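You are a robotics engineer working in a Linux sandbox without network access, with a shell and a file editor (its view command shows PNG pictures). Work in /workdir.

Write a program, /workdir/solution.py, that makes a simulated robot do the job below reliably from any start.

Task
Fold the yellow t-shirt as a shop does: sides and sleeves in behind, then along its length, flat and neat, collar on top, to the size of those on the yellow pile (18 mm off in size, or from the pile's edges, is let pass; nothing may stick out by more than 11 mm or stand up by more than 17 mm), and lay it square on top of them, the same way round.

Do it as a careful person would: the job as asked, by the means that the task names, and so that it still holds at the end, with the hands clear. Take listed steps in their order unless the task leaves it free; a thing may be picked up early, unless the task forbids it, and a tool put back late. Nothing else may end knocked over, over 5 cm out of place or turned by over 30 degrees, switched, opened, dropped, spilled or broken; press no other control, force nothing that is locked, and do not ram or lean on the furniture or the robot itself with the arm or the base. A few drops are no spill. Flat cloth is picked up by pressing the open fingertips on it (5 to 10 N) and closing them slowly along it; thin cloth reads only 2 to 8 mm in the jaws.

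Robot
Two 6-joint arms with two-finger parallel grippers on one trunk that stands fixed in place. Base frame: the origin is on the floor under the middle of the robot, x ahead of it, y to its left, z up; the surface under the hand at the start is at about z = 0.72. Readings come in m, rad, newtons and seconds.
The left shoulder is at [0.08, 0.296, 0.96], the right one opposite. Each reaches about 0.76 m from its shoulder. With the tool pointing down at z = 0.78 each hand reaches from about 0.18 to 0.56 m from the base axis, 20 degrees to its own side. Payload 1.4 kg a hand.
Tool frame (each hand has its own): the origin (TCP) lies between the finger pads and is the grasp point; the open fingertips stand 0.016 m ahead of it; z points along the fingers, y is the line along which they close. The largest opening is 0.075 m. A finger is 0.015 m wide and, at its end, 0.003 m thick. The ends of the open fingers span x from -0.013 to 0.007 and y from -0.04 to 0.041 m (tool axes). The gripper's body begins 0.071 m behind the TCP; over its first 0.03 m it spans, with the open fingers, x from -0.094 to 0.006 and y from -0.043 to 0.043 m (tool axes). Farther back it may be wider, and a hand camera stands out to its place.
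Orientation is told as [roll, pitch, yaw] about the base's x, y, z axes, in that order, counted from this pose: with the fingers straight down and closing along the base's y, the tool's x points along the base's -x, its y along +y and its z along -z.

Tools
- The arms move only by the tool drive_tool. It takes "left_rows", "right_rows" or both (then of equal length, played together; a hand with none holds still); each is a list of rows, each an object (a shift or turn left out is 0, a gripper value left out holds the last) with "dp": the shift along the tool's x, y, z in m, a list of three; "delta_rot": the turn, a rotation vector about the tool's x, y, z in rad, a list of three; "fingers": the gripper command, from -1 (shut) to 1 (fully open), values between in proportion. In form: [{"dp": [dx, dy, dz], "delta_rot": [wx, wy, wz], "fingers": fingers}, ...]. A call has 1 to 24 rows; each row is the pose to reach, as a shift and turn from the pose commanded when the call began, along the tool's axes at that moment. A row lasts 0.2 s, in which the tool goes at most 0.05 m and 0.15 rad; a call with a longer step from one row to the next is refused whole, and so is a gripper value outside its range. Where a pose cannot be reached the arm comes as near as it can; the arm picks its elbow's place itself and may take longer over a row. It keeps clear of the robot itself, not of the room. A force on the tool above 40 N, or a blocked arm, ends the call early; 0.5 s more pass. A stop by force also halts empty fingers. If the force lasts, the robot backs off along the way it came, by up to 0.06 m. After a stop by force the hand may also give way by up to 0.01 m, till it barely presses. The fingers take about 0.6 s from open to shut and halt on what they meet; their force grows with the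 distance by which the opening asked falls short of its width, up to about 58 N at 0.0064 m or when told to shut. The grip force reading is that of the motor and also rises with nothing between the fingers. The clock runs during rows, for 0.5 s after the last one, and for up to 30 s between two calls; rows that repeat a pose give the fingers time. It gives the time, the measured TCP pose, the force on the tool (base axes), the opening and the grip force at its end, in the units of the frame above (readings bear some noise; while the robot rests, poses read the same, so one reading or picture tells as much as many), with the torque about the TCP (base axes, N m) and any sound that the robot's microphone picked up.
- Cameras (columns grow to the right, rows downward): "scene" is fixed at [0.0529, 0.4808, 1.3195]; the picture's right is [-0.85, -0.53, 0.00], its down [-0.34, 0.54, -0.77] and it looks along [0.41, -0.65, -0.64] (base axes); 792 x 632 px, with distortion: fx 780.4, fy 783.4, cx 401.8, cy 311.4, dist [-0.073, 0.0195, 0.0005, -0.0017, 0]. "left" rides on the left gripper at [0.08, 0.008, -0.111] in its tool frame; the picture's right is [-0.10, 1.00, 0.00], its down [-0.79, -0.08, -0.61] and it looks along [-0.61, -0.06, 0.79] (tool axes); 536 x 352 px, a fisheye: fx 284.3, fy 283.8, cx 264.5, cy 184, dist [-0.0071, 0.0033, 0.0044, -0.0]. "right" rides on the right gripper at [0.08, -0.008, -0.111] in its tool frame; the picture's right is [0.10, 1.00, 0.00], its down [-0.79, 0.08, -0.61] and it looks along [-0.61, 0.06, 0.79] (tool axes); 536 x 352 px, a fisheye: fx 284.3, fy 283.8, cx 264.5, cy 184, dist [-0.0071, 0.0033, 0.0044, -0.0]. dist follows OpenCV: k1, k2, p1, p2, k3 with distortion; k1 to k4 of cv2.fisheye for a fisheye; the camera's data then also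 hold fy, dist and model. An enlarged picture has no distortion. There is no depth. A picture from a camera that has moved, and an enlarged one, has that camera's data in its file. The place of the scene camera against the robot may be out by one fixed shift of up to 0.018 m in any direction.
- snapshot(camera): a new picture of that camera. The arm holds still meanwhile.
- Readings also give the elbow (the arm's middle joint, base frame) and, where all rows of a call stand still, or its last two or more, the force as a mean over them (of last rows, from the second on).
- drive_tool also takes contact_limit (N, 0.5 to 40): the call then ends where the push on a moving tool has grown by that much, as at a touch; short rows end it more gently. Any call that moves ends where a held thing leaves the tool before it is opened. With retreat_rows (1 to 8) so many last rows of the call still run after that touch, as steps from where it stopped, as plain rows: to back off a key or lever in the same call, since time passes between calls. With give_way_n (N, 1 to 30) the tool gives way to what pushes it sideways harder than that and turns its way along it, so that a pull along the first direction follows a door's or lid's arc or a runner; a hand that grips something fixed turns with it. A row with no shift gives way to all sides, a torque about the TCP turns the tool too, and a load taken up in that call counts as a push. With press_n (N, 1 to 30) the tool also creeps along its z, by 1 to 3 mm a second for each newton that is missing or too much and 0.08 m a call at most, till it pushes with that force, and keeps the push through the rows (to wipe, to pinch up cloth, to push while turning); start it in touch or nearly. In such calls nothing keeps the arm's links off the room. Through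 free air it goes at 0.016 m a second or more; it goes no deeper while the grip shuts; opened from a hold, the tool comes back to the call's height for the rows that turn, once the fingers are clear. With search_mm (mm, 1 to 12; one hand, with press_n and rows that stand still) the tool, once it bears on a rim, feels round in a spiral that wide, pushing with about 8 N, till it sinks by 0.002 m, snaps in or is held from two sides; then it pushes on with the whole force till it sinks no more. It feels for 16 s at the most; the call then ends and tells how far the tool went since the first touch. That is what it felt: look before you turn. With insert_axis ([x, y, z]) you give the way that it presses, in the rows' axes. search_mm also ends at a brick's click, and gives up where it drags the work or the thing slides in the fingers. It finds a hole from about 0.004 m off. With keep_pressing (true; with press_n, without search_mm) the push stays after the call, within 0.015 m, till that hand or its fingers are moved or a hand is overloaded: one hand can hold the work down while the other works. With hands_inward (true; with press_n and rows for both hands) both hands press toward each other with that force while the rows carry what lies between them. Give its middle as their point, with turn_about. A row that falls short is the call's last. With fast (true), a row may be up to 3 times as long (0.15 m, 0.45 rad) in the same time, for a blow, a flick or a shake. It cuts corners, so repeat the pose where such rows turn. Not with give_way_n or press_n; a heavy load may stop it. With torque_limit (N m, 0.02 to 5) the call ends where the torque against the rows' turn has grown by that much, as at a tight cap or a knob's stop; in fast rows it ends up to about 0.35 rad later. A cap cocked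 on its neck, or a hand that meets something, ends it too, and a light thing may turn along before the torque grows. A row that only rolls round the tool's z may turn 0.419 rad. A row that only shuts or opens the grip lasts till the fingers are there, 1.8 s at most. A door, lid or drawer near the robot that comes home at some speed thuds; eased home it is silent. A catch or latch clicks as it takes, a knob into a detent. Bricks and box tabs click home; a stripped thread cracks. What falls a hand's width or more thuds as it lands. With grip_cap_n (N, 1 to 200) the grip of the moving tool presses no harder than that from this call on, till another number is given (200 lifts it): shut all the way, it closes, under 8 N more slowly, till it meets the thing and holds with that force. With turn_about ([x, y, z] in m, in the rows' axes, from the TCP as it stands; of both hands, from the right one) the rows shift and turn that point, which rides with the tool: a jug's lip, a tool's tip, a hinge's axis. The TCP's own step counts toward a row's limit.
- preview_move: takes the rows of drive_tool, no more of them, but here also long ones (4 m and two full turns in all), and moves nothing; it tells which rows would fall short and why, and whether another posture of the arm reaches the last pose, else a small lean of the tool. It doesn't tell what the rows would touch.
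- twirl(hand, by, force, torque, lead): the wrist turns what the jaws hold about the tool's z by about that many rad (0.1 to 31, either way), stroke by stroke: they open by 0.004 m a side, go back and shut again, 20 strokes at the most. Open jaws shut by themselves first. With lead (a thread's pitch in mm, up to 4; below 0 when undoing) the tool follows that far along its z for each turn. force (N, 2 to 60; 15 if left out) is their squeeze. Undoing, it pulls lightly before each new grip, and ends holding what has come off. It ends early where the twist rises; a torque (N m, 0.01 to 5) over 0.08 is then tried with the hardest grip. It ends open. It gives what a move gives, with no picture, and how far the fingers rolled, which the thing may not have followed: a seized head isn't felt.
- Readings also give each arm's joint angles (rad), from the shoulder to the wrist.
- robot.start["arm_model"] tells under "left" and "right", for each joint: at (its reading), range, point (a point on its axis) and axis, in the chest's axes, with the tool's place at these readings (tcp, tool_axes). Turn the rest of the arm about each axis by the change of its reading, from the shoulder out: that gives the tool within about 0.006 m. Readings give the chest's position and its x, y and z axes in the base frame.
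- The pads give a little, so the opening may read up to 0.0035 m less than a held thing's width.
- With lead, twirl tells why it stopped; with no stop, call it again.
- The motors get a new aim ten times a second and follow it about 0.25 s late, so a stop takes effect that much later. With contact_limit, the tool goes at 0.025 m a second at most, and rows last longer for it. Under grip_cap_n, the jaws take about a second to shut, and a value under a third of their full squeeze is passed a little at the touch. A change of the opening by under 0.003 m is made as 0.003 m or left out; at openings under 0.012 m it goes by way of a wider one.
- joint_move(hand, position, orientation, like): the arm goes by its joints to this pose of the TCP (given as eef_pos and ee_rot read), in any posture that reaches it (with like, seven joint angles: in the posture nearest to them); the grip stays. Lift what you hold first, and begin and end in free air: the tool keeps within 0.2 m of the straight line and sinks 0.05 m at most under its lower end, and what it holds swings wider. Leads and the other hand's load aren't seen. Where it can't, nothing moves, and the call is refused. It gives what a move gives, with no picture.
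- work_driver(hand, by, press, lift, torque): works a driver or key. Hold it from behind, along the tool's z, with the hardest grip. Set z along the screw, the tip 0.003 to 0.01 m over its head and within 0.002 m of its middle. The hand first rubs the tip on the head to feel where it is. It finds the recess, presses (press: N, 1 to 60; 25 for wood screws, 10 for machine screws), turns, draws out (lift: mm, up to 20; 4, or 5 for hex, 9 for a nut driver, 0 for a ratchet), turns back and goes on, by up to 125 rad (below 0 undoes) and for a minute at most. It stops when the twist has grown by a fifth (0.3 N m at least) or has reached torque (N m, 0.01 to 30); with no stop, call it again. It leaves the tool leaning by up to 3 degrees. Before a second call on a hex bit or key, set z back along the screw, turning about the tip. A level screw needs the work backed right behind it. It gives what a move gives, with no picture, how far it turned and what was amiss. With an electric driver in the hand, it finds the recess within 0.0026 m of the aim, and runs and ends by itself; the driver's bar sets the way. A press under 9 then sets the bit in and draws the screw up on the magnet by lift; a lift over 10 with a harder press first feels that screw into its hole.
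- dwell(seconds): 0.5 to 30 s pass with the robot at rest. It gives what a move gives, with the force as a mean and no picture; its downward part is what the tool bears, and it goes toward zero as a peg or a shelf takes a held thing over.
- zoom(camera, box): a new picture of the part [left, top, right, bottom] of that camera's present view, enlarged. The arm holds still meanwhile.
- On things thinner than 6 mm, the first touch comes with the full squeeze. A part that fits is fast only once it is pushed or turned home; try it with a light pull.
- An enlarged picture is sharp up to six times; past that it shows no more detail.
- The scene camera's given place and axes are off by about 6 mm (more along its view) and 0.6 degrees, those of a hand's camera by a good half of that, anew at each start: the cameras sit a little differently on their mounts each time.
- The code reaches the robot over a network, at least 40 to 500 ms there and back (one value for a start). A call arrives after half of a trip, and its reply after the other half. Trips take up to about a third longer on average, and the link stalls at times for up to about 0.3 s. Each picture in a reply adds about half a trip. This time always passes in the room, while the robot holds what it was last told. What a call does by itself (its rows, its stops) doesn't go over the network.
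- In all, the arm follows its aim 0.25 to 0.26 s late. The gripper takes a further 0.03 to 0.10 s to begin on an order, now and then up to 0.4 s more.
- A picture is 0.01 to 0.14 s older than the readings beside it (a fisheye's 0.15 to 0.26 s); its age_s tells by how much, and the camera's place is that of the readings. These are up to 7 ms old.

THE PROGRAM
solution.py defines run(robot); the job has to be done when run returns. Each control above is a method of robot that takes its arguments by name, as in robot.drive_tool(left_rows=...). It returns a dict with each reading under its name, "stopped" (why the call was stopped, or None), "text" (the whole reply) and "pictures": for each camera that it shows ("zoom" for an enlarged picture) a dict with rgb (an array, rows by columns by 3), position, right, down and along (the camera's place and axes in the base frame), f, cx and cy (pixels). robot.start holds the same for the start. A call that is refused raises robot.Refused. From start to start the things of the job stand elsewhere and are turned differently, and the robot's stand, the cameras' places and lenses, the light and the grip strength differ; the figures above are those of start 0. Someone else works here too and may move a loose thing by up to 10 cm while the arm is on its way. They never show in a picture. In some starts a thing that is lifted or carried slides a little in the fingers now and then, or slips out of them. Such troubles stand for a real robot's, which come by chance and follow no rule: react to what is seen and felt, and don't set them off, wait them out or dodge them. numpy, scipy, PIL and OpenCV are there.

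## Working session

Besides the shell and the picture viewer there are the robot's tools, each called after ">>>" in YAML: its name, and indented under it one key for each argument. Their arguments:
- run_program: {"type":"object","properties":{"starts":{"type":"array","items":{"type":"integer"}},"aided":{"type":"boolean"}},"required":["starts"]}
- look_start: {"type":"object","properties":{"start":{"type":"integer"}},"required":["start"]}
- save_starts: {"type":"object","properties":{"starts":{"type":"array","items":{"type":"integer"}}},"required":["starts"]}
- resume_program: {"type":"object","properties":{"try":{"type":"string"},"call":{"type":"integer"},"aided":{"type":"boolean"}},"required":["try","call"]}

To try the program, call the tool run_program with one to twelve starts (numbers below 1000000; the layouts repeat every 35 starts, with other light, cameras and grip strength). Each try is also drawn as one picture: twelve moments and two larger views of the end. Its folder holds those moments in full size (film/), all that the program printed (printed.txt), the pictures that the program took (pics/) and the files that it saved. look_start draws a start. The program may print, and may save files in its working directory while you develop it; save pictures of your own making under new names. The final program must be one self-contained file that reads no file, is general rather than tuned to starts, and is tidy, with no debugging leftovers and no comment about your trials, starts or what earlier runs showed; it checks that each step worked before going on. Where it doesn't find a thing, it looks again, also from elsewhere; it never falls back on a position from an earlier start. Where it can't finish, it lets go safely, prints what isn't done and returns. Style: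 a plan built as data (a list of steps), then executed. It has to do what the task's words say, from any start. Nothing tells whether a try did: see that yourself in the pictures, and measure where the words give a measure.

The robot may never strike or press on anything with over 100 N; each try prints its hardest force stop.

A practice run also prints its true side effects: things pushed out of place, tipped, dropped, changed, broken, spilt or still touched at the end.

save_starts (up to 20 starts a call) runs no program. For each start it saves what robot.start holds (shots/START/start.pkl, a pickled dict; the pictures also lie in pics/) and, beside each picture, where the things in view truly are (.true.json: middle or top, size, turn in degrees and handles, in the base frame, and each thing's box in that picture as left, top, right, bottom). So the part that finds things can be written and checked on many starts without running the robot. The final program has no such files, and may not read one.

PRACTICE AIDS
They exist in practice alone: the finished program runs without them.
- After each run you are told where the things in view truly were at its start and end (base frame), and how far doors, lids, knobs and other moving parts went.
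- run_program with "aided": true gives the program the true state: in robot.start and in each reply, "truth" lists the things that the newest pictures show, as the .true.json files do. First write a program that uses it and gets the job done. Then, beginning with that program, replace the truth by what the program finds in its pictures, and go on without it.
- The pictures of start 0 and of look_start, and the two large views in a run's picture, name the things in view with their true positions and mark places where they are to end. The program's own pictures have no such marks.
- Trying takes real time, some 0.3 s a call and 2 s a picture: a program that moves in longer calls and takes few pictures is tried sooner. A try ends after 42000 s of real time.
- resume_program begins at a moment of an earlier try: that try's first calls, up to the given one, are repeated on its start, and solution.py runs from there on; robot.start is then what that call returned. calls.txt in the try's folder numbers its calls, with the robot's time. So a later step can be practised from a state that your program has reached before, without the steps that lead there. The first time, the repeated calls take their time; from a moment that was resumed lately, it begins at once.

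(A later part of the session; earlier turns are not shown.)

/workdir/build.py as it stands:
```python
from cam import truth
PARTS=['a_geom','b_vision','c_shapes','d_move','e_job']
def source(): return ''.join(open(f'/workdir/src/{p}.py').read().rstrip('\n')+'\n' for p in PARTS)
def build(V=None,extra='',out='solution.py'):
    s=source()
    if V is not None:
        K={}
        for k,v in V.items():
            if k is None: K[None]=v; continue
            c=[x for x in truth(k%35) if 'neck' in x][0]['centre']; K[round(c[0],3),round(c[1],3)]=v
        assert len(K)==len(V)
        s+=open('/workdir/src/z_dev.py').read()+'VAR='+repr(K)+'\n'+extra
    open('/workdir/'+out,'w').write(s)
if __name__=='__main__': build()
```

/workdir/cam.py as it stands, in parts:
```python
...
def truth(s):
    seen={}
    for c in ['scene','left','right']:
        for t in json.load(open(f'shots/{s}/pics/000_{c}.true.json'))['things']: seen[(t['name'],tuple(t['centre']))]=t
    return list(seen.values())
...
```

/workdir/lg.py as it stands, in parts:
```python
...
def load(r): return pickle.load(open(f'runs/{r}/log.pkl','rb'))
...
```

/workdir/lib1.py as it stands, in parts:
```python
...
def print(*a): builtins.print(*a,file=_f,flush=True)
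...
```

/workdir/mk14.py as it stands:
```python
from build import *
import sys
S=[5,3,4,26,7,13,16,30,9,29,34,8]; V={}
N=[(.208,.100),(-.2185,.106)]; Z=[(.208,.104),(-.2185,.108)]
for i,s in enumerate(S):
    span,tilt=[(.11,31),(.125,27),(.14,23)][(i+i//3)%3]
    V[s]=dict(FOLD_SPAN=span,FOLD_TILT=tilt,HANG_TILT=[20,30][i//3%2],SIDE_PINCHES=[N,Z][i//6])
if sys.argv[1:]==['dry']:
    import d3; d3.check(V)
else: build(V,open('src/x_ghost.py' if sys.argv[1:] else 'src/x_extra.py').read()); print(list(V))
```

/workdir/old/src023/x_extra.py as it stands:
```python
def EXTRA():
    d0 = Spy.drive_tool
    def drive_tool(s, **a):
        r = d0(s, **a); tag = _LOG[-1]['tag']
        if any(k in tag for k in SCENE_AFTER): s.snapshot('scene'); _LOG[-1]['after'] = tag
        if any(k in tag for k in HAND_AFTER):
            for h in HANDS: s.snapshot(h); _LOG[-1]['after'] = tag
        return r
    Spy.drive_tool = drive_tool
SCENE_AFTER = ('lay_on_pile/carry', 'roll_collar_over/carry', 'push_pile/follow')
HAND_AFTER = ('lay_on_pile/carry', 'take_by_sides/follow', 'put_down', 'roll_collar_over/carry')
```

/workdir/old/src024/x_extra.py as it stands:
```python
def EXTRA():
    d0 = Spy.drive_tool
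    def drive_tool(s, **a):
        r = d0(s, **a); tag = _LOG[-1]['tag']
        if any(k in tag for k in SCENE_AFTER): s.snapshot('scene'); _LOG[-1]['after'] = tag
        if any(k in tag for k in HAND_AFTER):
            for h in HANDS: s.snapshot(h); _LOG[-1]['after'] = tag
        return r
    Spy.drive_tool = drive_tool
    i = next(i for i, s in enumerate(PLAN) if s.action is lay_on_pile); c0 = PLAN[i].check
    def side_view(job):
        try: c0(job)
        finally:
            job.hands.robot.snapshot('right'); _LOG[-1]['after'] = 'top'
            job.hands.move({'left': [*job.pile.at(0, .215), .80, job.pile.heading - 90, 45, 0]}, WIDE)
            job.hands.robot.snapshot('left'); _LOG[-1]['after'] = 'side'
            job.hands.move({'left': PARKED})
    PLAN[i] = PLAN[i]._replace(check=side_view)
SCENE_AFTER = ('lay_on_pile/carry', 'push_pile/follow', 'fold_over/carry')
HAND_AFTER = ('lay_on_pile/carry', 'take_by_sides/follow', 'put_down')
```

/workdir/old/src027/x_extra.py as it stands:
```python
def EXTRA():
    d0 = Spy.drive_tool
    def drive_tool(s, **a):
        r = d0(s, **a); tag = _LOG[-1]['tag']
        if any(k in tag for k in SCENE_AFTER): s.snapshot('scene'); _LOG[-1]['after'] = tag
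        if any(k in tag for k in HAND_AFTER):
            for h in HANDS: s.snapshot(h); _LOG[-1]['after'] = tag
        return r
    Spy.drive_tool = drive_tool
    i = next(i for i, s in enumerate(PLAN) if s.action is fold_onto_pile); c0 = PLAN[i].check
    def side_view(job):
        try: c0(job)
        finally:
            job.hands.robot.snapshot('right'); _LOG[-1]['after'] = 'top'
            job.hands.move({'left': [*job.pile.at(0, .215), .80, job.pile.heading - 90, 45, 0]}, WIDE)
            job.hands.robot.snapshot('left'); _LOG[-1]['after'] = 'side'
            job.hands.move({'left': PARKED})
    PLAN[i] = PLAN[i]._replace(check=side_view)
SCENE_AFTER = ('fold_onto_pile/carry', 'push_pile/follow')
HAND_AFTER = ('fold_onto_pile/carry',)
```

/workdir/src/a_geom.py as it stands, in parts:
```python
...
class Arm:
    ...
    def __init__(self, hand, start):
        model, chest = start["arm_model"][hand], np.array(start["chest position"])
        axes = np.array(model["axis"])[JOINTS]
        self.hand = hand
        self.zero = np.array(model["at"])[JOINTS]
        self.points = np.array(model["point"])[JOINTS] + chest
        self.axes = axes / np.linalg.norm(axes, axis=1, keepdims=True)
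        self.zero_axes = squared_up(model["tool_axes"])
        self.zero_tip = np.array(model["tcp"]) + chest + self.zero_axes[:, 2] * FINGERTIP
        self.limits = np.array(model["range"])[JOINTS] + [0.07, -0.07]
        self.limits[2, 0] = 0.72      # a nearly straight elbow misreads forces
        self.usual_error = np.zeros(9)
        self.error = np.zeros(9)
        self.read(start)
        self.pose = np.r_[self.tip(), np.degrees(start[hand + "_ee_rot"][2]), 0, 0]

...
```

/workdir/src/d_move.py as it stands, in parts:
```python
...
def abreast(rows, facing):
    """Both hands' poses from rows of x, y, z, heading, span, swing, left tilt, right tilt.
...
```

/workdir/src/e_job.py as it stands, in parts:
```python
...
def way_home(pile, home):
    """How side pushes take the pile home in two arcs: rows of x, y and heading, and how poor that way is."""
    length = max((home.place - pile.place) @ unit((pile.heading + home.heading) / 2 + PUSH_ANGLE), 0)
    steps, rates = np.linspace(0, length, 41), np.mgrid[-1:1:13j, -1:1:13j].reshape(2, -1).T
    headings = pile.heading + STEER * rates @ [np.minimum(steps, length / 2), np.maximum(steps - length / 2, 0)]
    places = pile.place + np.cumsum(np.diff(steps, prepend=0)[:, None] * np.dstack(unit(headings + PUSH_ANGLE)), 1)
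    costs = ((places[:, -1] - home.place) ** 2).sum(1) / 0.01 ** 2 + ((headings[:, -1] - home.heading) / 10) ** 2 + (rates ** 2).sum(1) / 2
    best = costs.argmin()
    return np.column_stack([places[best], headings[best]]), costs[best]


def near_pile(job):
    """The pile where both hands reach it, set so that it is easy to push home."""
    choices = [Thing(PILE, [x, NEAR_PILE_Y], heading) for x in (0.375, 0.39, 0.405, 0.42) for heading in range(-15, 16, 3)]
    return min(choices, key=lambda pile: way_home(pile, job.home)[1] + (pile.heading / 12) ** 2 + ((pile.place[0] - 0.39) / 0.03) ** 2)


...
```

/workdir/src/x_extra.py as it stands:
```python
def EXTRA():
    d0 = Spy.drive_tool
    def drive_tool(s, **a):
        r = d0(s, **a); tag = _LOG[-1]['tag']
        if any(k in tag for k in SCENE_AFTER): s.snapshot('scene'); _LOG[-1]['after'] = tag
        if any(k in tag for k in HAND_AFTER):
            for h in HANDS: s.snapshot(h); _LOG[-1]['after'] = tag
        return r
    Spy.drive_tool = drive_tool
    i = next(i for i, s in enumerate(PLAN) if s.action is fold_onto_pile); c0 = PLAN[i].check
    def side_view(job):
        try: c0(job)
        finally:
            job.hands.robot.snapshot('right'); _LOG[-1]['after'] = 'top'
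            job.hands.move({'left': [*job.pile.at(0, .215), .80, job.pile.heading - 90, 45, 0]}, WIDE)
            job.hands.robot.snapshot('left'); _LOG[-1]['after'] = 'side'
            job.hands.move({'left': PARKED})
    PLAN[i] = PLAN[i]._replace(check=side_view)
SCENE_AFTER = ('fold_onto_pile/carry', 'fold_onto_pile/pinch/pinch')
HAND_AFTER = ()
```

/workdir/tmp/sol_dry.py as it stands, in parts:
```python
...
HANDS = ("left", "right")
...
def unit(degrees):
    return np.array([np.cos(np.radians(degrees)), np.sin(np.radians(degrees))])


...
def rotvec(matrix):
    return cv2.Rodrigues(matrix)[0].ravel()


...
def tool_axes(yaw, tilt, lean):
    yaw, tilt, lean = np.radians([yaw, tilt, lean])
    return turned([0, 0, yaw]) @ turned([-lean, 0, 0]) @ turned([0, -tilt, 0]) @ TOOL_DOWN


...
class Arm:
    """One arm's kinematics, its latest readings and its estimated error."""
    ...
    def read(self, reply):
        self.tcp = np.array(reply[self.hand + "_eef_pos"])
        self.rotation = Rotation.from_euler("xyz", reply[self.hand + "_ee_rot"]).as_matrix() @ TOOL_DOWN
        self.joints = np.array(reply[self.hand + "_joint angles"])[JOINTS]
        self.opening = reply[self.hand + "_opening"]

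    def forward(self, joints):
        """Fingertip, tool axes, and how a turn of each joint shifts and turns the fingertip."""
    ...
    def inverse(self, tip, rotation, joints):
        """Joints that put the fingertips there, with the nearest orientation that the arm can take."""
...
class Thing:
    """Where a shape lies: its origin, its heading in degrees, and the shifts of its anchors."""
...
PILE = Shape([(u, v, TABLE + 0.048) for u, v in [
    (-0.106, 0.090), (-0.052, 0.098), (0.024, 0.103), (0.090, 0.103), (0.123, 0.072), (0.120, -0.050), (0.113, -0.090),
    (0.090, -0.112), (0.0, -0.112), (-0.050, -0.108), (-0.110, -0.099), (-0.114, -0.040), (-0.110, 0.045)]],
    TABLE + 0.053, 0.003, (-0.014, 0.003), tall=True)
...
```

```bash
cd /workdir && python - <<'EOF'
from off import *
exec(open('src/d_move.py').read())
S=pickle.load(open('shots/5/start.pkl','rb')); A={h:Arm(h,S) for h in HANDS}; np.set_printoptions(precision=2)
for px,hd in ((.42,15),(.42,9),(.405,0),(.375,-15)):
 for al,h,sws in ((.129,.29,(45,52)),(.124,.235,(42,50)),(-.006,.125,(20,33,45)),(-.076,.055,(26,35)),(-.116,.016,(24,))):
  o=[]
  for sw in sws:
   t=27+30*min(h/.125,1); P=abreast([*(np.r_[px,-.215]+al*unit(hd)),.778+h,hd,.125,sw,t,t],True); e=[]
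   for hand in HANDS:
    a=A[hand]; p=P[hand][0]; R=tool_axes(*p[3:]); q=a.inverse(p[:3],R,a.inverse(p[:3],tool_axes(p[3],25,p[5]),a.zero)); e.append((round(np.degrees(np.linalg.norm(rotvec(R@a.forward(q)[1].T)))),[i*(1 if q[i]>=a.limits[i,1]-1e-3 else -1) for i in range(6) if q[i]<=a.limits[i,0]+1e-3 or q[i]>=a.limits[i,1]-1e-3]))
   o.append((sw,e))
  print(px,hd,h,o)
EOF
```

```text
0.42 15 0.29 [(45, [(0, []), (11, [-5])]), (52, [(0, []), (10, [-5])])]
0.42 15 0.235 [(42, [(0, []), (12, [-5])]), (50, [(0, []), (11, [-5])])]
0.42 15 0.125 [(20, [(0, []), (19, [-5])]), (33, [(0, []), (21, [-5])]), (45, [(0, []), (21, [-5])])]
0.42 15 0.055 [(26, [(0, []), (14, [-5])]), (35, [(0, []), (16, [-5])])]
0.42 15 0.016 [(24, [(0, []), (11, [-5])])]
0.42 9 0.29 [(45, [(0, []), (7, [-5])]), (52, [(0, []), (6, [-5])])]
0.42 9 0.235 [(42, [(0, []), (8, [-5])]), (50, [(0, []), (7, [-5])])]
0.42 9 0.125 [(20, [(0, []), (13, [-5])]), (33, [(0, []), (15, [-5])]), (45, [(0, []), (15, [-5])])]
0.42 9 0.055 [(26, [(0, []), (8, [-5])]), (35, [(0, []), (9, [-5])])]
0.42 9 0.016 [(24, [(0, []), (4, [-5])])]
0.405 0 0.29 [(45, [(0, []), (1, [-5])]), (52, [(0, []), (1, [-5])])]
0.405 0 0.235 [(42, [(0, []), (2, [-5])]), (50, [(0, []), (1, [-5])])]
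0.405 0 0.125 [(20, [(0, []), (6, [-5])]), (33, [(0, []), (8, [-5])]), (45, [(0, []), (8, [-5])])]
0.405 0 0.055 [(26, [(0, []), (0, [])]), (35, [(0, []), (0, [-5])])]
0.405 0 0.016 [(24, [(0, []), (0, [])])]
0.375 -15 0.29 [(45, [(0, []), (0, [])]), (52, [(0, []), (0, [])])]
0.375 -15 0.235 [(42, [(0, []), (0, [])]), (50, [(0, []), (0, [])])]
0.375 -15 0.125 [(20, [(0, []), (0, [])]), (33, [(0, []), (0, [])]), (45, [(0, []), (0, [])])]
0.375 -15 0.055 [(26, [(0, []), (0, [])]), (35, [(0, []), (5, [2])])]
0.375 -15 0.016 [(24, [(0, []), (7, [2])])]
```

```bash
cd /workdir && python - <<'EOF'
s=open('src/e_job.py').read()
s=s.replace('for x in (0.375, 0.39, 0.405, 0.42) for heading in range(-15, 16, 3)','for x in np.arange(0.375, 0.44, 0.015) for heading in range(-15, 7, 3)')
s=s.replace('/ 0.01 ** 2 + ((headings[:, -1] - home.heading) / 10)','/ 0.012 ** 2 + ((headings[:, -1] - home.heading) / 8)')
open('src/e_job.py','w').write(s)
s=open('src/a_geom.py').read()
s=s.replace('+ [0.07, -0.07]','+ np.outer([0.07, 0.07, 0.07, 0.07, 0.07, 0.03], [1, -1])')
open('src/a_geom.py','w').write(s)
EOF
python mk14.py dry | grep -v -E "turn_shirt|side_is_in"; python - <<'EOF'
import sys; sys.path.insert(0,'/workdir')
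from build import *; exec(source()); import types
from cam import truth
for s in (3,4,5,6,9,13,16,26,34):
    p=max((t for t in truth(s) if t['name'].startswith('folded')),key=lambda t:t['centre'][2],default={'centre':[.514,-.383,.77],'yaw':-90})
    j=types.SimpleNamespace(home=Thing(PILE,p['centre'][:2],p['yaw']+90)); n=near_pile(j); w,c=way_home(n,j.home)
    print(s,j.home.place,j.home.heading,'near',n.place[0].round(3),n.heading,'mid',w[20,2].round(),'miss',((w[-1,:2]-j.home.place)*1e3).round(),(w[-1,2]-j.home.heading).round())
EOF
python mk14.py && mkdir -p old/src028 && cp src/* old/src028/
```

```text
5 5 clock 155 cpu 2.5 []
3 3 clock 179 cpu 4.9 []
     ORI right fetch_pile/slide/move/follow/<genexpr>/_aims 17 [ 0.43 -0.55  0.96  2.    0.    0.  ]
     ORI right return_pile/find_pile/find/move/follow/<genexpr>/_aims 12 [ 0.43 -0.55  0.99  2.95  0.    0.  ]
4 4 clock 155 cpu 4.3 []
26 26 clock 138 cpu 4.5 []
     ORI right fold_onto_pile/carry/carry/follow/<genexpr>/_aims 10 [ 0.44 -0.28  0.9  96.   57.   33.  ]
     ORI right fold_onto_pile/carry/carry/follow/<genexpr>/_aims 10 [ 0.44 -0.28  0.9  96.   56.36 32.66]
7 7 clock 135 cpu 2.9 []
13 13 clock 160 cpu 3.0 []
16 16 clock 135 cpu 2.6 []
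30 30 clock 156 cpu 2.3 []
9 9 clock 162 cpu 2.4 []
     ORI right return_pile/find_pile/find/move/follow/<genexpr>/_aims 9 [ 0.4  -0.55  0.99  9.63  0.    0.  ]
29 29 clock 162 cpu 3.0 []
     ORI right return_pile/find_pile/find/move/follow/<genexpr>/_aims 9 [ 0.4  -0.55  0.99  9.63  0.    0.  ]
34 34 clock 136 cpu 3.9 []
8 8 clock 138 cpu 3.5 []
3 [ 0.475 -0.548] 2.0 near 0.405 3.0 mid 11.0 miss [-1.  1.] 1.0
4 [ 0.31  -0.403] 0.0 near 0.375 -15.0 mid -26.0 miss [12.  5.] -13.0
5 [ 0.328 -0.399] 14.0 near 0.375 -15.0 mid -17.0 miss [19.  6.] -18.0
6 [ 0.469 -0.378] 5.0 near 0.42 6.0 mid 14.0 miss [-4.  0.] 3.0
9 [ 0.514 -0.383] 0.0 near 0.435 6.0 mid 19.0 miss [-23.   0.] 10.0
13 [ 0.343 -0.514] 14.0 near 0.375 -12.0 mid -15.0 miss [8. 7.] -9.0
16 [ 0.355 -0.312] 16.0 near 0.375 -6.0 mid -5.0 miss [22.  5.] -14.0
26 [ 0.483 -0.343] 4.0 near 0.435 6.0 mid 16.0 miss [-9. -0.] 5.0
34 [ 0.316 -0.333] -6.0 near 0.375 -15.0 mid -24.0 miss [25. -1.] -10.0
[5, 3, 4, 26, 7, 13, 16, 30, 9, 29, 34, 8]
```

```bash
cd /workdir && ls && cat mk14.py && wc -l src/*.py solution.py
```

```text
build.py
cal1.py
cal2.py
cal3.py
cal4.py
cal5.py
cam.py
d2.py
d3.py
dry.py
e1.py
e2.py
e3.py
e4.py
e5.py
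e6.py
e7.py
fake.py
kin.py
lg.py
lib0.py
lib1.py
lib2.py
mk10.py
mk11.py
mk12.py
mk13.py
mk14.py
mk5.py
mk6.py
mk7.py
mk8.py
mk9.py
mkvar.py
mont.py
off.py
old
p1.py
p2.py
p3.py
pics
pl1.py
r1.py
r10.py
r11.py
r12.py
r13.py
r2.py
r3.py
r4.py
r5.py
r6.py
r7.py
r7old.py
r8.py
r9.py
rep.py
runs
seg.py
shots
solution.py
src
start0
t1.py
t10.py
t11.py
t12.py
t13.py
t2.py
t3.py
t4.py
t5.py
t6.py
t7.py
t8.py
t9.py
tfake.py
tmp
truths.py
v
vis0.py
w1.py
from build import *
import sys
S=[5,3,4,26,7,13,16,30,9,29,34,8]; V={}
N=[(.208,.100),(-.2185,.106)]; Z=[(.208,.104),(-.2185,.108)]
for i,s in enumerate(S):
    span,tilt=[(.11,31),(.125,27),(.14,23)][(i+i//3)%3]
    V[s]=dict(FOLD_SPAN=span,FOLD_TILT=tilt,HANG_TILT=[20,30][i//3%2],SIDE_PINCHES=[N,Z][i//6])
if sys.argv[1:]==['dry']:
    import d3; d3.check(V)
else: build(V,open('src/x_ghost.py' if sys.argv[1:] else 'src/x_extra.py').read()); print(list(V))
  168 src/a_geom.py
  197 src/b_vision.py
   27 src/c_shapes.py
  121 src/d_move.py
  351 src/e_job.py
   20 src/x_extra.py
   27 src/x_ghost.py
   66 src/z_dev.py
  949 solution.py
 1926 total
```

```bash
cd /workdir && cat src/e_job.py
```

```text
# ---------------------------------------------------------------- the job

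ELSEWHERE = np.array([[0, 0, 0, 0, 0, 0], [0.03, 0.04, 0.05, 15, 0, 0], [-0.02, -0.04, 0.07, -15, -8, 0]])
SURVEY = [{"left": [0.28, 0.20, 0.975, -10, 0, 0], "right": [0.28, -0.30, 0.975, -10, 0, 0]},
          {"left": [0.28, 0.20, 0.975, -35, 0, 0], "right": [0.28, -0.15, 0.975, 25, 0, 0]}]
PARKED = [0.32, 0.30, 0.96, -20, 0, 0]
SLANT = 53                            # the heading at which both hands reach the shirt's left side
SIDE_PINCHES = [(0.208, 0.101), (HEM + 0.025, 0.101)]
SIDE_SPAN = 0.428
SIDE_END = -0.018
SIDE_OPENING, SIDE_FORCE = 0.035, 7
STRIP_PLACE, SIDE_FOLD_X = np.array([0.44, 0.125]), 0.405
TURN_POINTS, TURN_YAW = [(0.115, 0.06), (-0.105, -0.06)], -45
NEAR_PILE_Y = -0.21
PUSH_ANGLE, PUSH_HEIGHT, STEER = -85.5, 0.013, 140
FOLD_AT = -0.01
FOLD_SPAN, FOLD_TILT, FOLD_OPENING, FOLD_FORCE = 0.10, 34, 0.05, 12
HANG_TILT = 0
FOLD_VIEW = dict(height=0.13, span=0.17, tilt=22)
LAY = [(0.129, 0.29, 45), (0.124, 0.235, 42), (-0.006, 0.125, 33), (-0.076, 0.055, 26), (-0.104, 0.024, 24), (-0.116, 0.016, 24)]
STAGES = (0.5, 0)
AGREE = 0.6


class Job:
    """The hands, and the shirt and the pile as last seen."""

    def __init__(self, robot):
        self.hands = Hands(robot)
        self.shirt = self.pile = self.home = None
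        self.attempt = 0

    def sight(self, pictures, guess, doubt, least_edges=20):
        """The thing as the pictures show it, or None. The hands are then steered by what they saw."""
        thing = fit(pictures, guess, doubt, 2.5 * PLAY)
        if thing.edge_count < least_edges or thing.agreement < AGREE:
            return None
        for picture in pictures:
            picture.arm.error = picture.error
        return thing

    def find(self, expected, view, name):
        """Look for a thing round the place where it is expected, from elsewhere if need be."""
        x, y = expected.place
        for shift in ELSEWHERE:
            for hand in view:
                self.hands.arms[hand].error = self.hands.arms[hand].usual_error
            self.hands.move({hand: view[hand] + shift for hand in view}, WIDE)
            pictures = self.hands.look(view)
            guess = search(pictures, expected.shape, (x - 0.13, x + 0.13, y - 0.13, y + 0.13), expected.heading + np.arange(-42, 43, 6))
            thing = self.sight(pictures, guess, 0.05, 35)
            if thing:
                return thing
        raise Trouble(f"the {name} is not to be seen as it should lie")

    def find_shirt(self):
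        y = self.shirt.place[1]
        view = {"left": [0.30, y + 0.17, 0.965, -15, 0, 0], "right": [0.28, min(y - 0.17, -0.1), 0.965, 22, 0, 0]}
        self.shirt = self.find(self.shirt, view, "shirt")

    def find_pile(self):
        view = {"right": [*self.pile.at(-0.05, 0), self.pile.shape.top + 0.19, self.pile.heading, 0, 0]}
        self.pile = self.find(self.pile, view, "pile")

    def look_again(self, thing):
        """A thing as both hands see it from where they are; as it was, if it cannot be made out."""
        return self.sight(self.hands.look(), thing, 0.03) or thing

    def pinch(self, poses, opening, force, plumb=False):
        """Pinch the shirt; wider and more slowly if that has failed before."""
        self.hands.pinch(poses, opening + 0.01 * self.attempt, force, (0.67, 0.33, 0) if self.attempt else STAGES, plumb)

    def turn(self, place, heading, points, yaw, opening, delay):
        """Slide the shirt to a new place and heading under both hands; a delay over 1 holds the shift back."""
        shirt, count = self.shirt, int(np.clip(abs(heading - self.shirt.heading) / 4.4, 10, 22))
        paths = {hand: [] for hand in HANDS}
        for k in np.r_[0, eased(count)]:
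            stage = Thing(shirt.shape, shirt.place + (place - shirt.place) * k ** delay, shirt.heading + (heading - shirt.heading) * k, shirt.warp)
            for hand, point in zip(HANDS, np.array(points) * (1 + 0.01 * k)):
                tilt = self.hands.arms[hand].tilt_needed(stage.at(*point), stage.heading + yaw) * (shirt.shape is STRIP)
                paths[hand].append([*stage.at(*point), shirt.shape.top, stage.heading + yaw, tilt, 0])
        self.hands.slide({hand: np.array(path) for hand, path in paths.items()}, 5, opening)
        self.shirt = Thing(shirt.shape, place, heading)

    def axis(self):
        """A point on the middle line of the strip, abreast of the badge, and that line's heading."""
        shirt = self.shirt
        near, far = ((shirt.at(u, v) + shirt.at(u, -v)) / 2 for u, v in shirt.shape.anchors[[0, len(shirt.shape.anchors) // 2 - 1]])
        heading = bearing(far - near)
        return near + unit(heading) * ((shirt.at(*shirt.shape.badge) - near) @ unit(heading)), heading

    def pile_left(self):
        return max(self.pile.at(u, WIDTH / 2 + 0.008)[1] for u in (-LENGTH / 2, LENGTH / 2))

    def let_go(self):
        """Lay down what the hands hold, open them and raise them."""
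        hands = self.hands
        if any(HOLDING < arm.opening < 0.022 for arm in hands.arms.values()):
            tips = [arm.tip() for arm in hands.arms.values()]
            floor = PILE_TOP if any(np.linalg.norm(tip[:2] - self.pile.place) < 0.16 for tip in tips) else TABLE
            goals = hands.shifted(HANDS, [0, 0, min(floor + 0.03 - min(tip[2] for tip in tips), 0)])
            hands.move({hand: goal * [1, 1, 1, 1, 1, 0.4] for hand, goal in goals.items()})
        hands.release([0, 0], 0.04)


def survey(job):
    """Find the shirt and the pile, and learn the arms' errors from the shirt's known outline."""
    pictures = []
    for view in SURVEY:
        job.hands.move({hand: view[hand] + ELSEWHERE[job.attempt] for hand in HANDS}, WIDE)
        pictures += job.hands.look()
    guess = search(pictures, FLAT, (0.28, 0.64, -0.2, 0.28), np.arange(-40, 41, 5))
    shirt = fit(pictures, guess, 0.05, ERROR_SPREAD, (0.06, 0.045, 0.03, 0.018, 0.01, 0.008))
    if shirt.edge_count < 120 or shirt.agreement < 0.85:
        raise Trouble("no yellow t-shirt is seen lying flat")
    for arm in job.hands.arms.values():
        arm.usual_error = arm.error = np.mean([picture.error for picture in pictures if picture.arm is arm], 0)
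    job.shirt = Thing(SHIRT, shirt.place, shirt.heading)
    area = (0.22, 0.58, -0.64, min(shirt.place[1] - 0.27, -0.18))
    job.pile = search([picture for picture in pictures if picture.arm.hand == "right"], PILE, area, np.arange(-40, 41, 5))


def pile_is_seen(job):
    job.find_pile()


def turn_shirt(job):
    job.find_shirt()
    shirt = job.shirt
    room = np.clip(job.pile_left() + 0.315 - shirt.place[1], 0, 0.03) * (job.attempt == 0)
    sleeve = np.clip(0.61 - shirt.at(0, 0.17)[0], 0.07, 0.1)
    job.turn(np.array([0.495, shirt.place[1] + room]), SLANT, [(sleeve, 0.17), (-0.14, -0.115)], -40, 0.05, 0.8)


def side_is_in_reach(job):
    job.find_shirt()
    far, near = (job.shirt.at(*pinch)[0] for pinch in SIDE_PINCHES)
    if abs(job.shirt.heading - SLANT) > 12 or near < 0.245 or far > 0.58:
        raise Trouble("the shirt's left side is out of reach")


def fold_sides(job):
    """Hang the shirt from its left fold, lay its right side down, and lay the body back over it."""
    hands = job.hands
    tilt = hands.arms["left"].tilt_needed(job.shirt.at(*SIDE_PINCHES[0]), job.shirt.heading)

    def over(height):
        return np.r_[between(*(job.shirt.at(*pinch) for pinch in SIDE_PINCHES), SHIRT.top + height), 0, tilt, 0]

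    def at(out, height, swing, rise):
        return [*(origin + out * unit(-3)), TABLE + height, -3, SIDE_SPAN, swing, 8, 0, *unit(180 - rise)]

    for height in 0.08, 0.03:
        hands.move(abreast(over(height), False))
        job.shirt = job.look_again(job.shirt)
    job.pinch(abreast(over(0), False), SIDE_OPENING, SIDE_FORCE)
    begin = np.r_[over(0), 0, 0]
    origin = np.array([SIDE_FOLD_X, max(job.pile_left() + 0.275, min(0.03, job.shirt.place[1] + 0.04))])
    lifted = [*(begin[:2] + [0.012, -0.008]), TABLE + 0.08, begin[3] + 2, SIDE_SPAN, 7, tilt, 0, 0, 0]
    swung = [*((begin[:2] + origin) / 2 + [0.02, 0]), TABLE + 0.27, (begin[3] - 3) / 2, SIDE_SPAN, 26, tilt / 2 + 8, 4, 0, 0]
    hanging, spread = at(0, 0.41, 46, 90), at(0.19, 0.2, 36, 90)
    for waypoints, count in [
            ([begin, lifted], 4),
            ([lifted, swung, hanging], 13),
            ([hanging, at(0.02, 0.37, 44, 90), spread], 10),
            ([spread, at(SIDE_END + 0.118, 0.118, 27, 45), at(SIDE_END + 0.022, 0.035, 25, 10), at(SIDE_END, 0.014, 25, 0)], 12)]:
        rows = curve(waypoints, count)
        paths = abreast(rows[:, :8], False)
        for hand, (_, v) in zip(HANDS, SIDE_PINCHES):
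            paths[hand][:, [0, 2]] += 2 * (v - 0.095) * rows[:, 8:]
        hands.carry(paths)
    hands.release([-0.02, 0])
    job.shirt = Thing(STRIP, origin + (SIDE_END + 0.093) * unit(-3), 88)


def sides_are_in(job):
    job.find_shirt()


def turn_strip(job):
    job.turn(STRIP_PLACE, -3, TURN_POINTS, TURN_YAW, WIDE, 2)


def strip_is_ahead(job):
    job.find_shirt()
    if abs(job.shirt.heading) > 16 or np.linalg.norm(job.shirt.place - STRIP_PLACE) > 0.04:
        raise Trouble("the strip does not lie straight ahead")


def way_home(pile, home):
    """How side pushes take the pile home in two arcs: rows of x, y and heading, and how poor that way is."""
    length = max((home.place - pile.place) @ unit((pile.heading + home.heading) / 2 + PUSH_ANGLE), 0)
    steps, rates = np.linspace(0, length, 41), np.mgrid[-1:1:13j, -1:1:13j].reshape(2, -1).T
    headings = pile.heading + STEER * rates @ [np.minimum(steps, length / 2), np.maximum(steps - length / 2, 0)]
    places = pile.place + np.cumsum(np.diff(steps, prepend=0)[:, None] * np.dstack(unit(headings + PUSH_ANGLE)), 1)
    costs = ((places[:, -1] - home.place) ** 2).sum(1) / 0.012 ** 2 + ((headings[:, -1] - home.heading) / 8) ** 2 + (rates ** 2).sum(1) / 2
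    best = costs.argmin()
    return np.column_stack([places[best], headings[best]]), costs[best]


def near_pile(job):
    """The pile where both hands reach it, set so that it is easy to push home."""
    choices = [Thing(PILE, [x, NEAR_PILE_Y], heading) for x in np.arange(0.375, 0.44, 0.015) for heading in range(-15, 7, 3)]
    return min(choices, key=lambda pile: way_home(pile, job.home)[1] + (pile.heading / 12) ** 2 + ((pile.place[0] - 0.39) / 0.03) ** 2)


def fetch_pile(job):
    """Press on the middle of the pile and draw it."""
    job.find_pile()
    job.home = job.home or job.pile
    pile, goal = job.pile, near_pile(job)
    begin, way = np.r_[pile.place, PILE_TOP, pile.heading, 0, 0], np.r_[goal.place - pile.place, 0, goal.heading - pile.heading, 0, 0]
    way[:2] += 0.01 * unit(bearing(way))
    steps = np.r_[0, eased(int(np.clip(np.linalg.norm(way[:2]) / 0.015, 8, 24)))]
    job.hands.slide({"right": begin + steps[:, None] * way}, 10, WIDE)
    job.pile = goal


def pile_is_near(job):
    job.find_pile()
    if np.linalg.norm(job.pile.place - near_pile(job).place) > 0.025:
        raise Trouble("the pile is not within reach of both hands")


def fold_onto_pile(job):
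    """Hang the strip from its middle, and lay both halves on the pile, the hem's half below.

    Both are looked at from the same pose of the hands, so that the cameras' errors cancel."""
    hands = job.hands

    def on_strip(height, swing=0, span=FOLD_SPAN, tilt=FOLD_TILT):
        point, heading = job.axis()
        return [*(point + (FOLD_AT - BADGE) * unit(heading)), STRIP.top + height, heading, span, swing, tilt, tilt]

    def on_pile(along, height, swing=0, span=FOLD_SPAN, tilt=FOLD_TILT):
        return [*job.pile.at(along + PILE_MIDDLE[0], PILE_MIDDLE[1]), PILE_TOP + height, job.pile.heading, span, swing, tilt, tilt]

    def carry(waypoints, count):
        hands.carry(abreast(curve(waypoints, count), True))

    hands.move(abreast(on_pile(-0.03, **FOLD_VIEW), True), FOLD_OPENING)
    job.pile = job.look_again(job.pile)
    errors_at_pile = [arm.error for arm in hands.arms.values()]
    hands.move(abreast(on_strip(**FOLD_VIEW), True))
    job.shirt = job.look_again(job.shirt)
    hands.move(abreast(on_strip(0.04), True))
    job.pinch(abreast(on_strip(0), True), FOLD_OPENING, FOLD_FORCE, True)
    tilt = FOLD_TILT + HANG_TILT
    lifted = on_strip(0.07, 4, tilt=FOLD_TILT + HANG_TILT / 4)
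    hanging = np.add(on_strip(0.32, 32, tilt=tilt), [0.03, -0.06, 0, (job.pile.heading - job.shirt.heading) / 2, 0, 0, 0, 0])
    lay = [on_pile(*stage, tilt=FOLD_TILT + HANG_TILT * min(stage[1] / 0.125, 1)) for stage in LAY]
    carry([on_strip(0), lifted], 4)
    for arm, error in zip(hands.arms.values(), errors_at_pile):
        arm.error = error
    carry([lifted, on_strip(0.16, 12, tilt=tilt), hanging, lay[0]], 17)
    carry(lay[:3], 10)
    carry(lay[2:], 10)
    hands.release(-0.012 * unit(job.pile.heading), 0.04)
    hands.move({"left": PARKED, "right": [*job.pile.at(-0.05, -0.06), 0.98, job.pile.heading + 20, 0, 0]}, WIDE)
    job.pile = Thing(ON_PILE, job.pile.at(*PILE_MIDDLE), job.pile.heading)


def shirt_is_on_pile(job):
    job.find_pile()


def push_pile(job, way):
    """Push on the lowest shirt's left side with both fingertips, which steer the pile along a way."""
    hands = job.hands

    def beside(x, y, heading, gap=0, z=TABLE + PUSH_HEIGHT + 0.002 * job.attempt):
        return [*([x, y] - (WIDTH / 2 + gap) * unit(heading + PUSH_ANGLE)), z, heading + PUSH_ANGLE + 180, -15, 0]

    hands.move({"right": beside(*way[0], 0.04, 0.87)}, WIDE)
    hands.move({"right": beside(*way[0], 0.04)})
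    way = curve(np.insert(way, 2, 0, 1), int(np.linalg.norm(way[-1, :2] - way[0, :2]) / 0.012) + 4)[:, [0, 1, 3]]
    job.pile = Thing(job.pile.shape, way[-1, :2], way[-1, 2])
    try:
        hands.follow({"right": [beside(*way[0], gap) for gap in (0.034, 0.022, 0.01)] + [beside(*stage) for stage in way]})
    finally:
        here = hands.now("right")
        hands.follow({"right": curve([here + np.r_[back * unit(here[3]), up, 0, 0, 0] for back, up in ((0, 0), (0.03, 0.01), (0.04, 0.14))], 7)})


def return_pile(job):
    """Push the pile home by stages, looking after each."""
    if job.home is None:
        return
    job.hands.move({"left": PARKED})
    if job.attempt:
        job.find_pile()
    for _ in range(4):
        way, _ = way_home(job.pile, job.home)
        length = np.linalg.norm(way[-1, :2] - way[0, :2])
        if length < 0.02:
            break
        push_pile(job, way[:21] if length > 0.17 else way)
        job.find_pile()


def pile_is_home(job):
    if job.home and (np.linalg.norm(job.home.place - job.pile.place) > 0.04 or abs(job.home.heading - job.pile.heading) > 25):
        raise Trouble("the pile is not back in its place")


Step = namedtuple("Step", "name action check tries tidying", defaults=(3, False))

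PLAN = [
    Step("find the shirt and the pile", survey, pile_is_seen),
    Step("turn the shirt within reach of both hands", turn_shirt, side_is_in_reach),
    Step("fold the sides and sleeves in behind", fold_sides, sides_are_in),
    Step("turn the shirt back", turn_strip, strip_is_ahead),
    Step("draw the pile within reach", fetch_pile, pile_is_near),
    Step("fold the shirt along its length onto the pile", fold_onto_pile, shirt_is_on_pile),
    Step("push the pile back to its place", return_pile, pile_is_home, 3, True),
]


def carry_out(job, step):
    """Do a step till its check passes. Gives what is wrong in the end, or None."""
    before = job.shirt and job.shirt.shape, job.pile and job.pile.shape
    for job.attempt in range(step.tries):
        try:
            if job.attempt and step.action in (fold_sides, turn_strip, fold_onto_pile):
                job.find_shirt()
            step.action(job)
            step.check(job)
            return None
        except Trouble as trouble:
            wrong = trouble
            try:
                job.let_go()
            except Trouble:
                break
            if before[0] and before != (job.shirt.shape, job.pile.shape):
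                break
    return wrong


def run(robot):
    job, failed = Job(robot), False
    for step in PLAN:
        if failed and not step.tidying:
            print(f"Not done: {step.name}.")
            continue
        wrong = carry_out(job, step)
        if wrong:
            print(f"Not done: {step.name} ({wrong}).")
            failed = True
```

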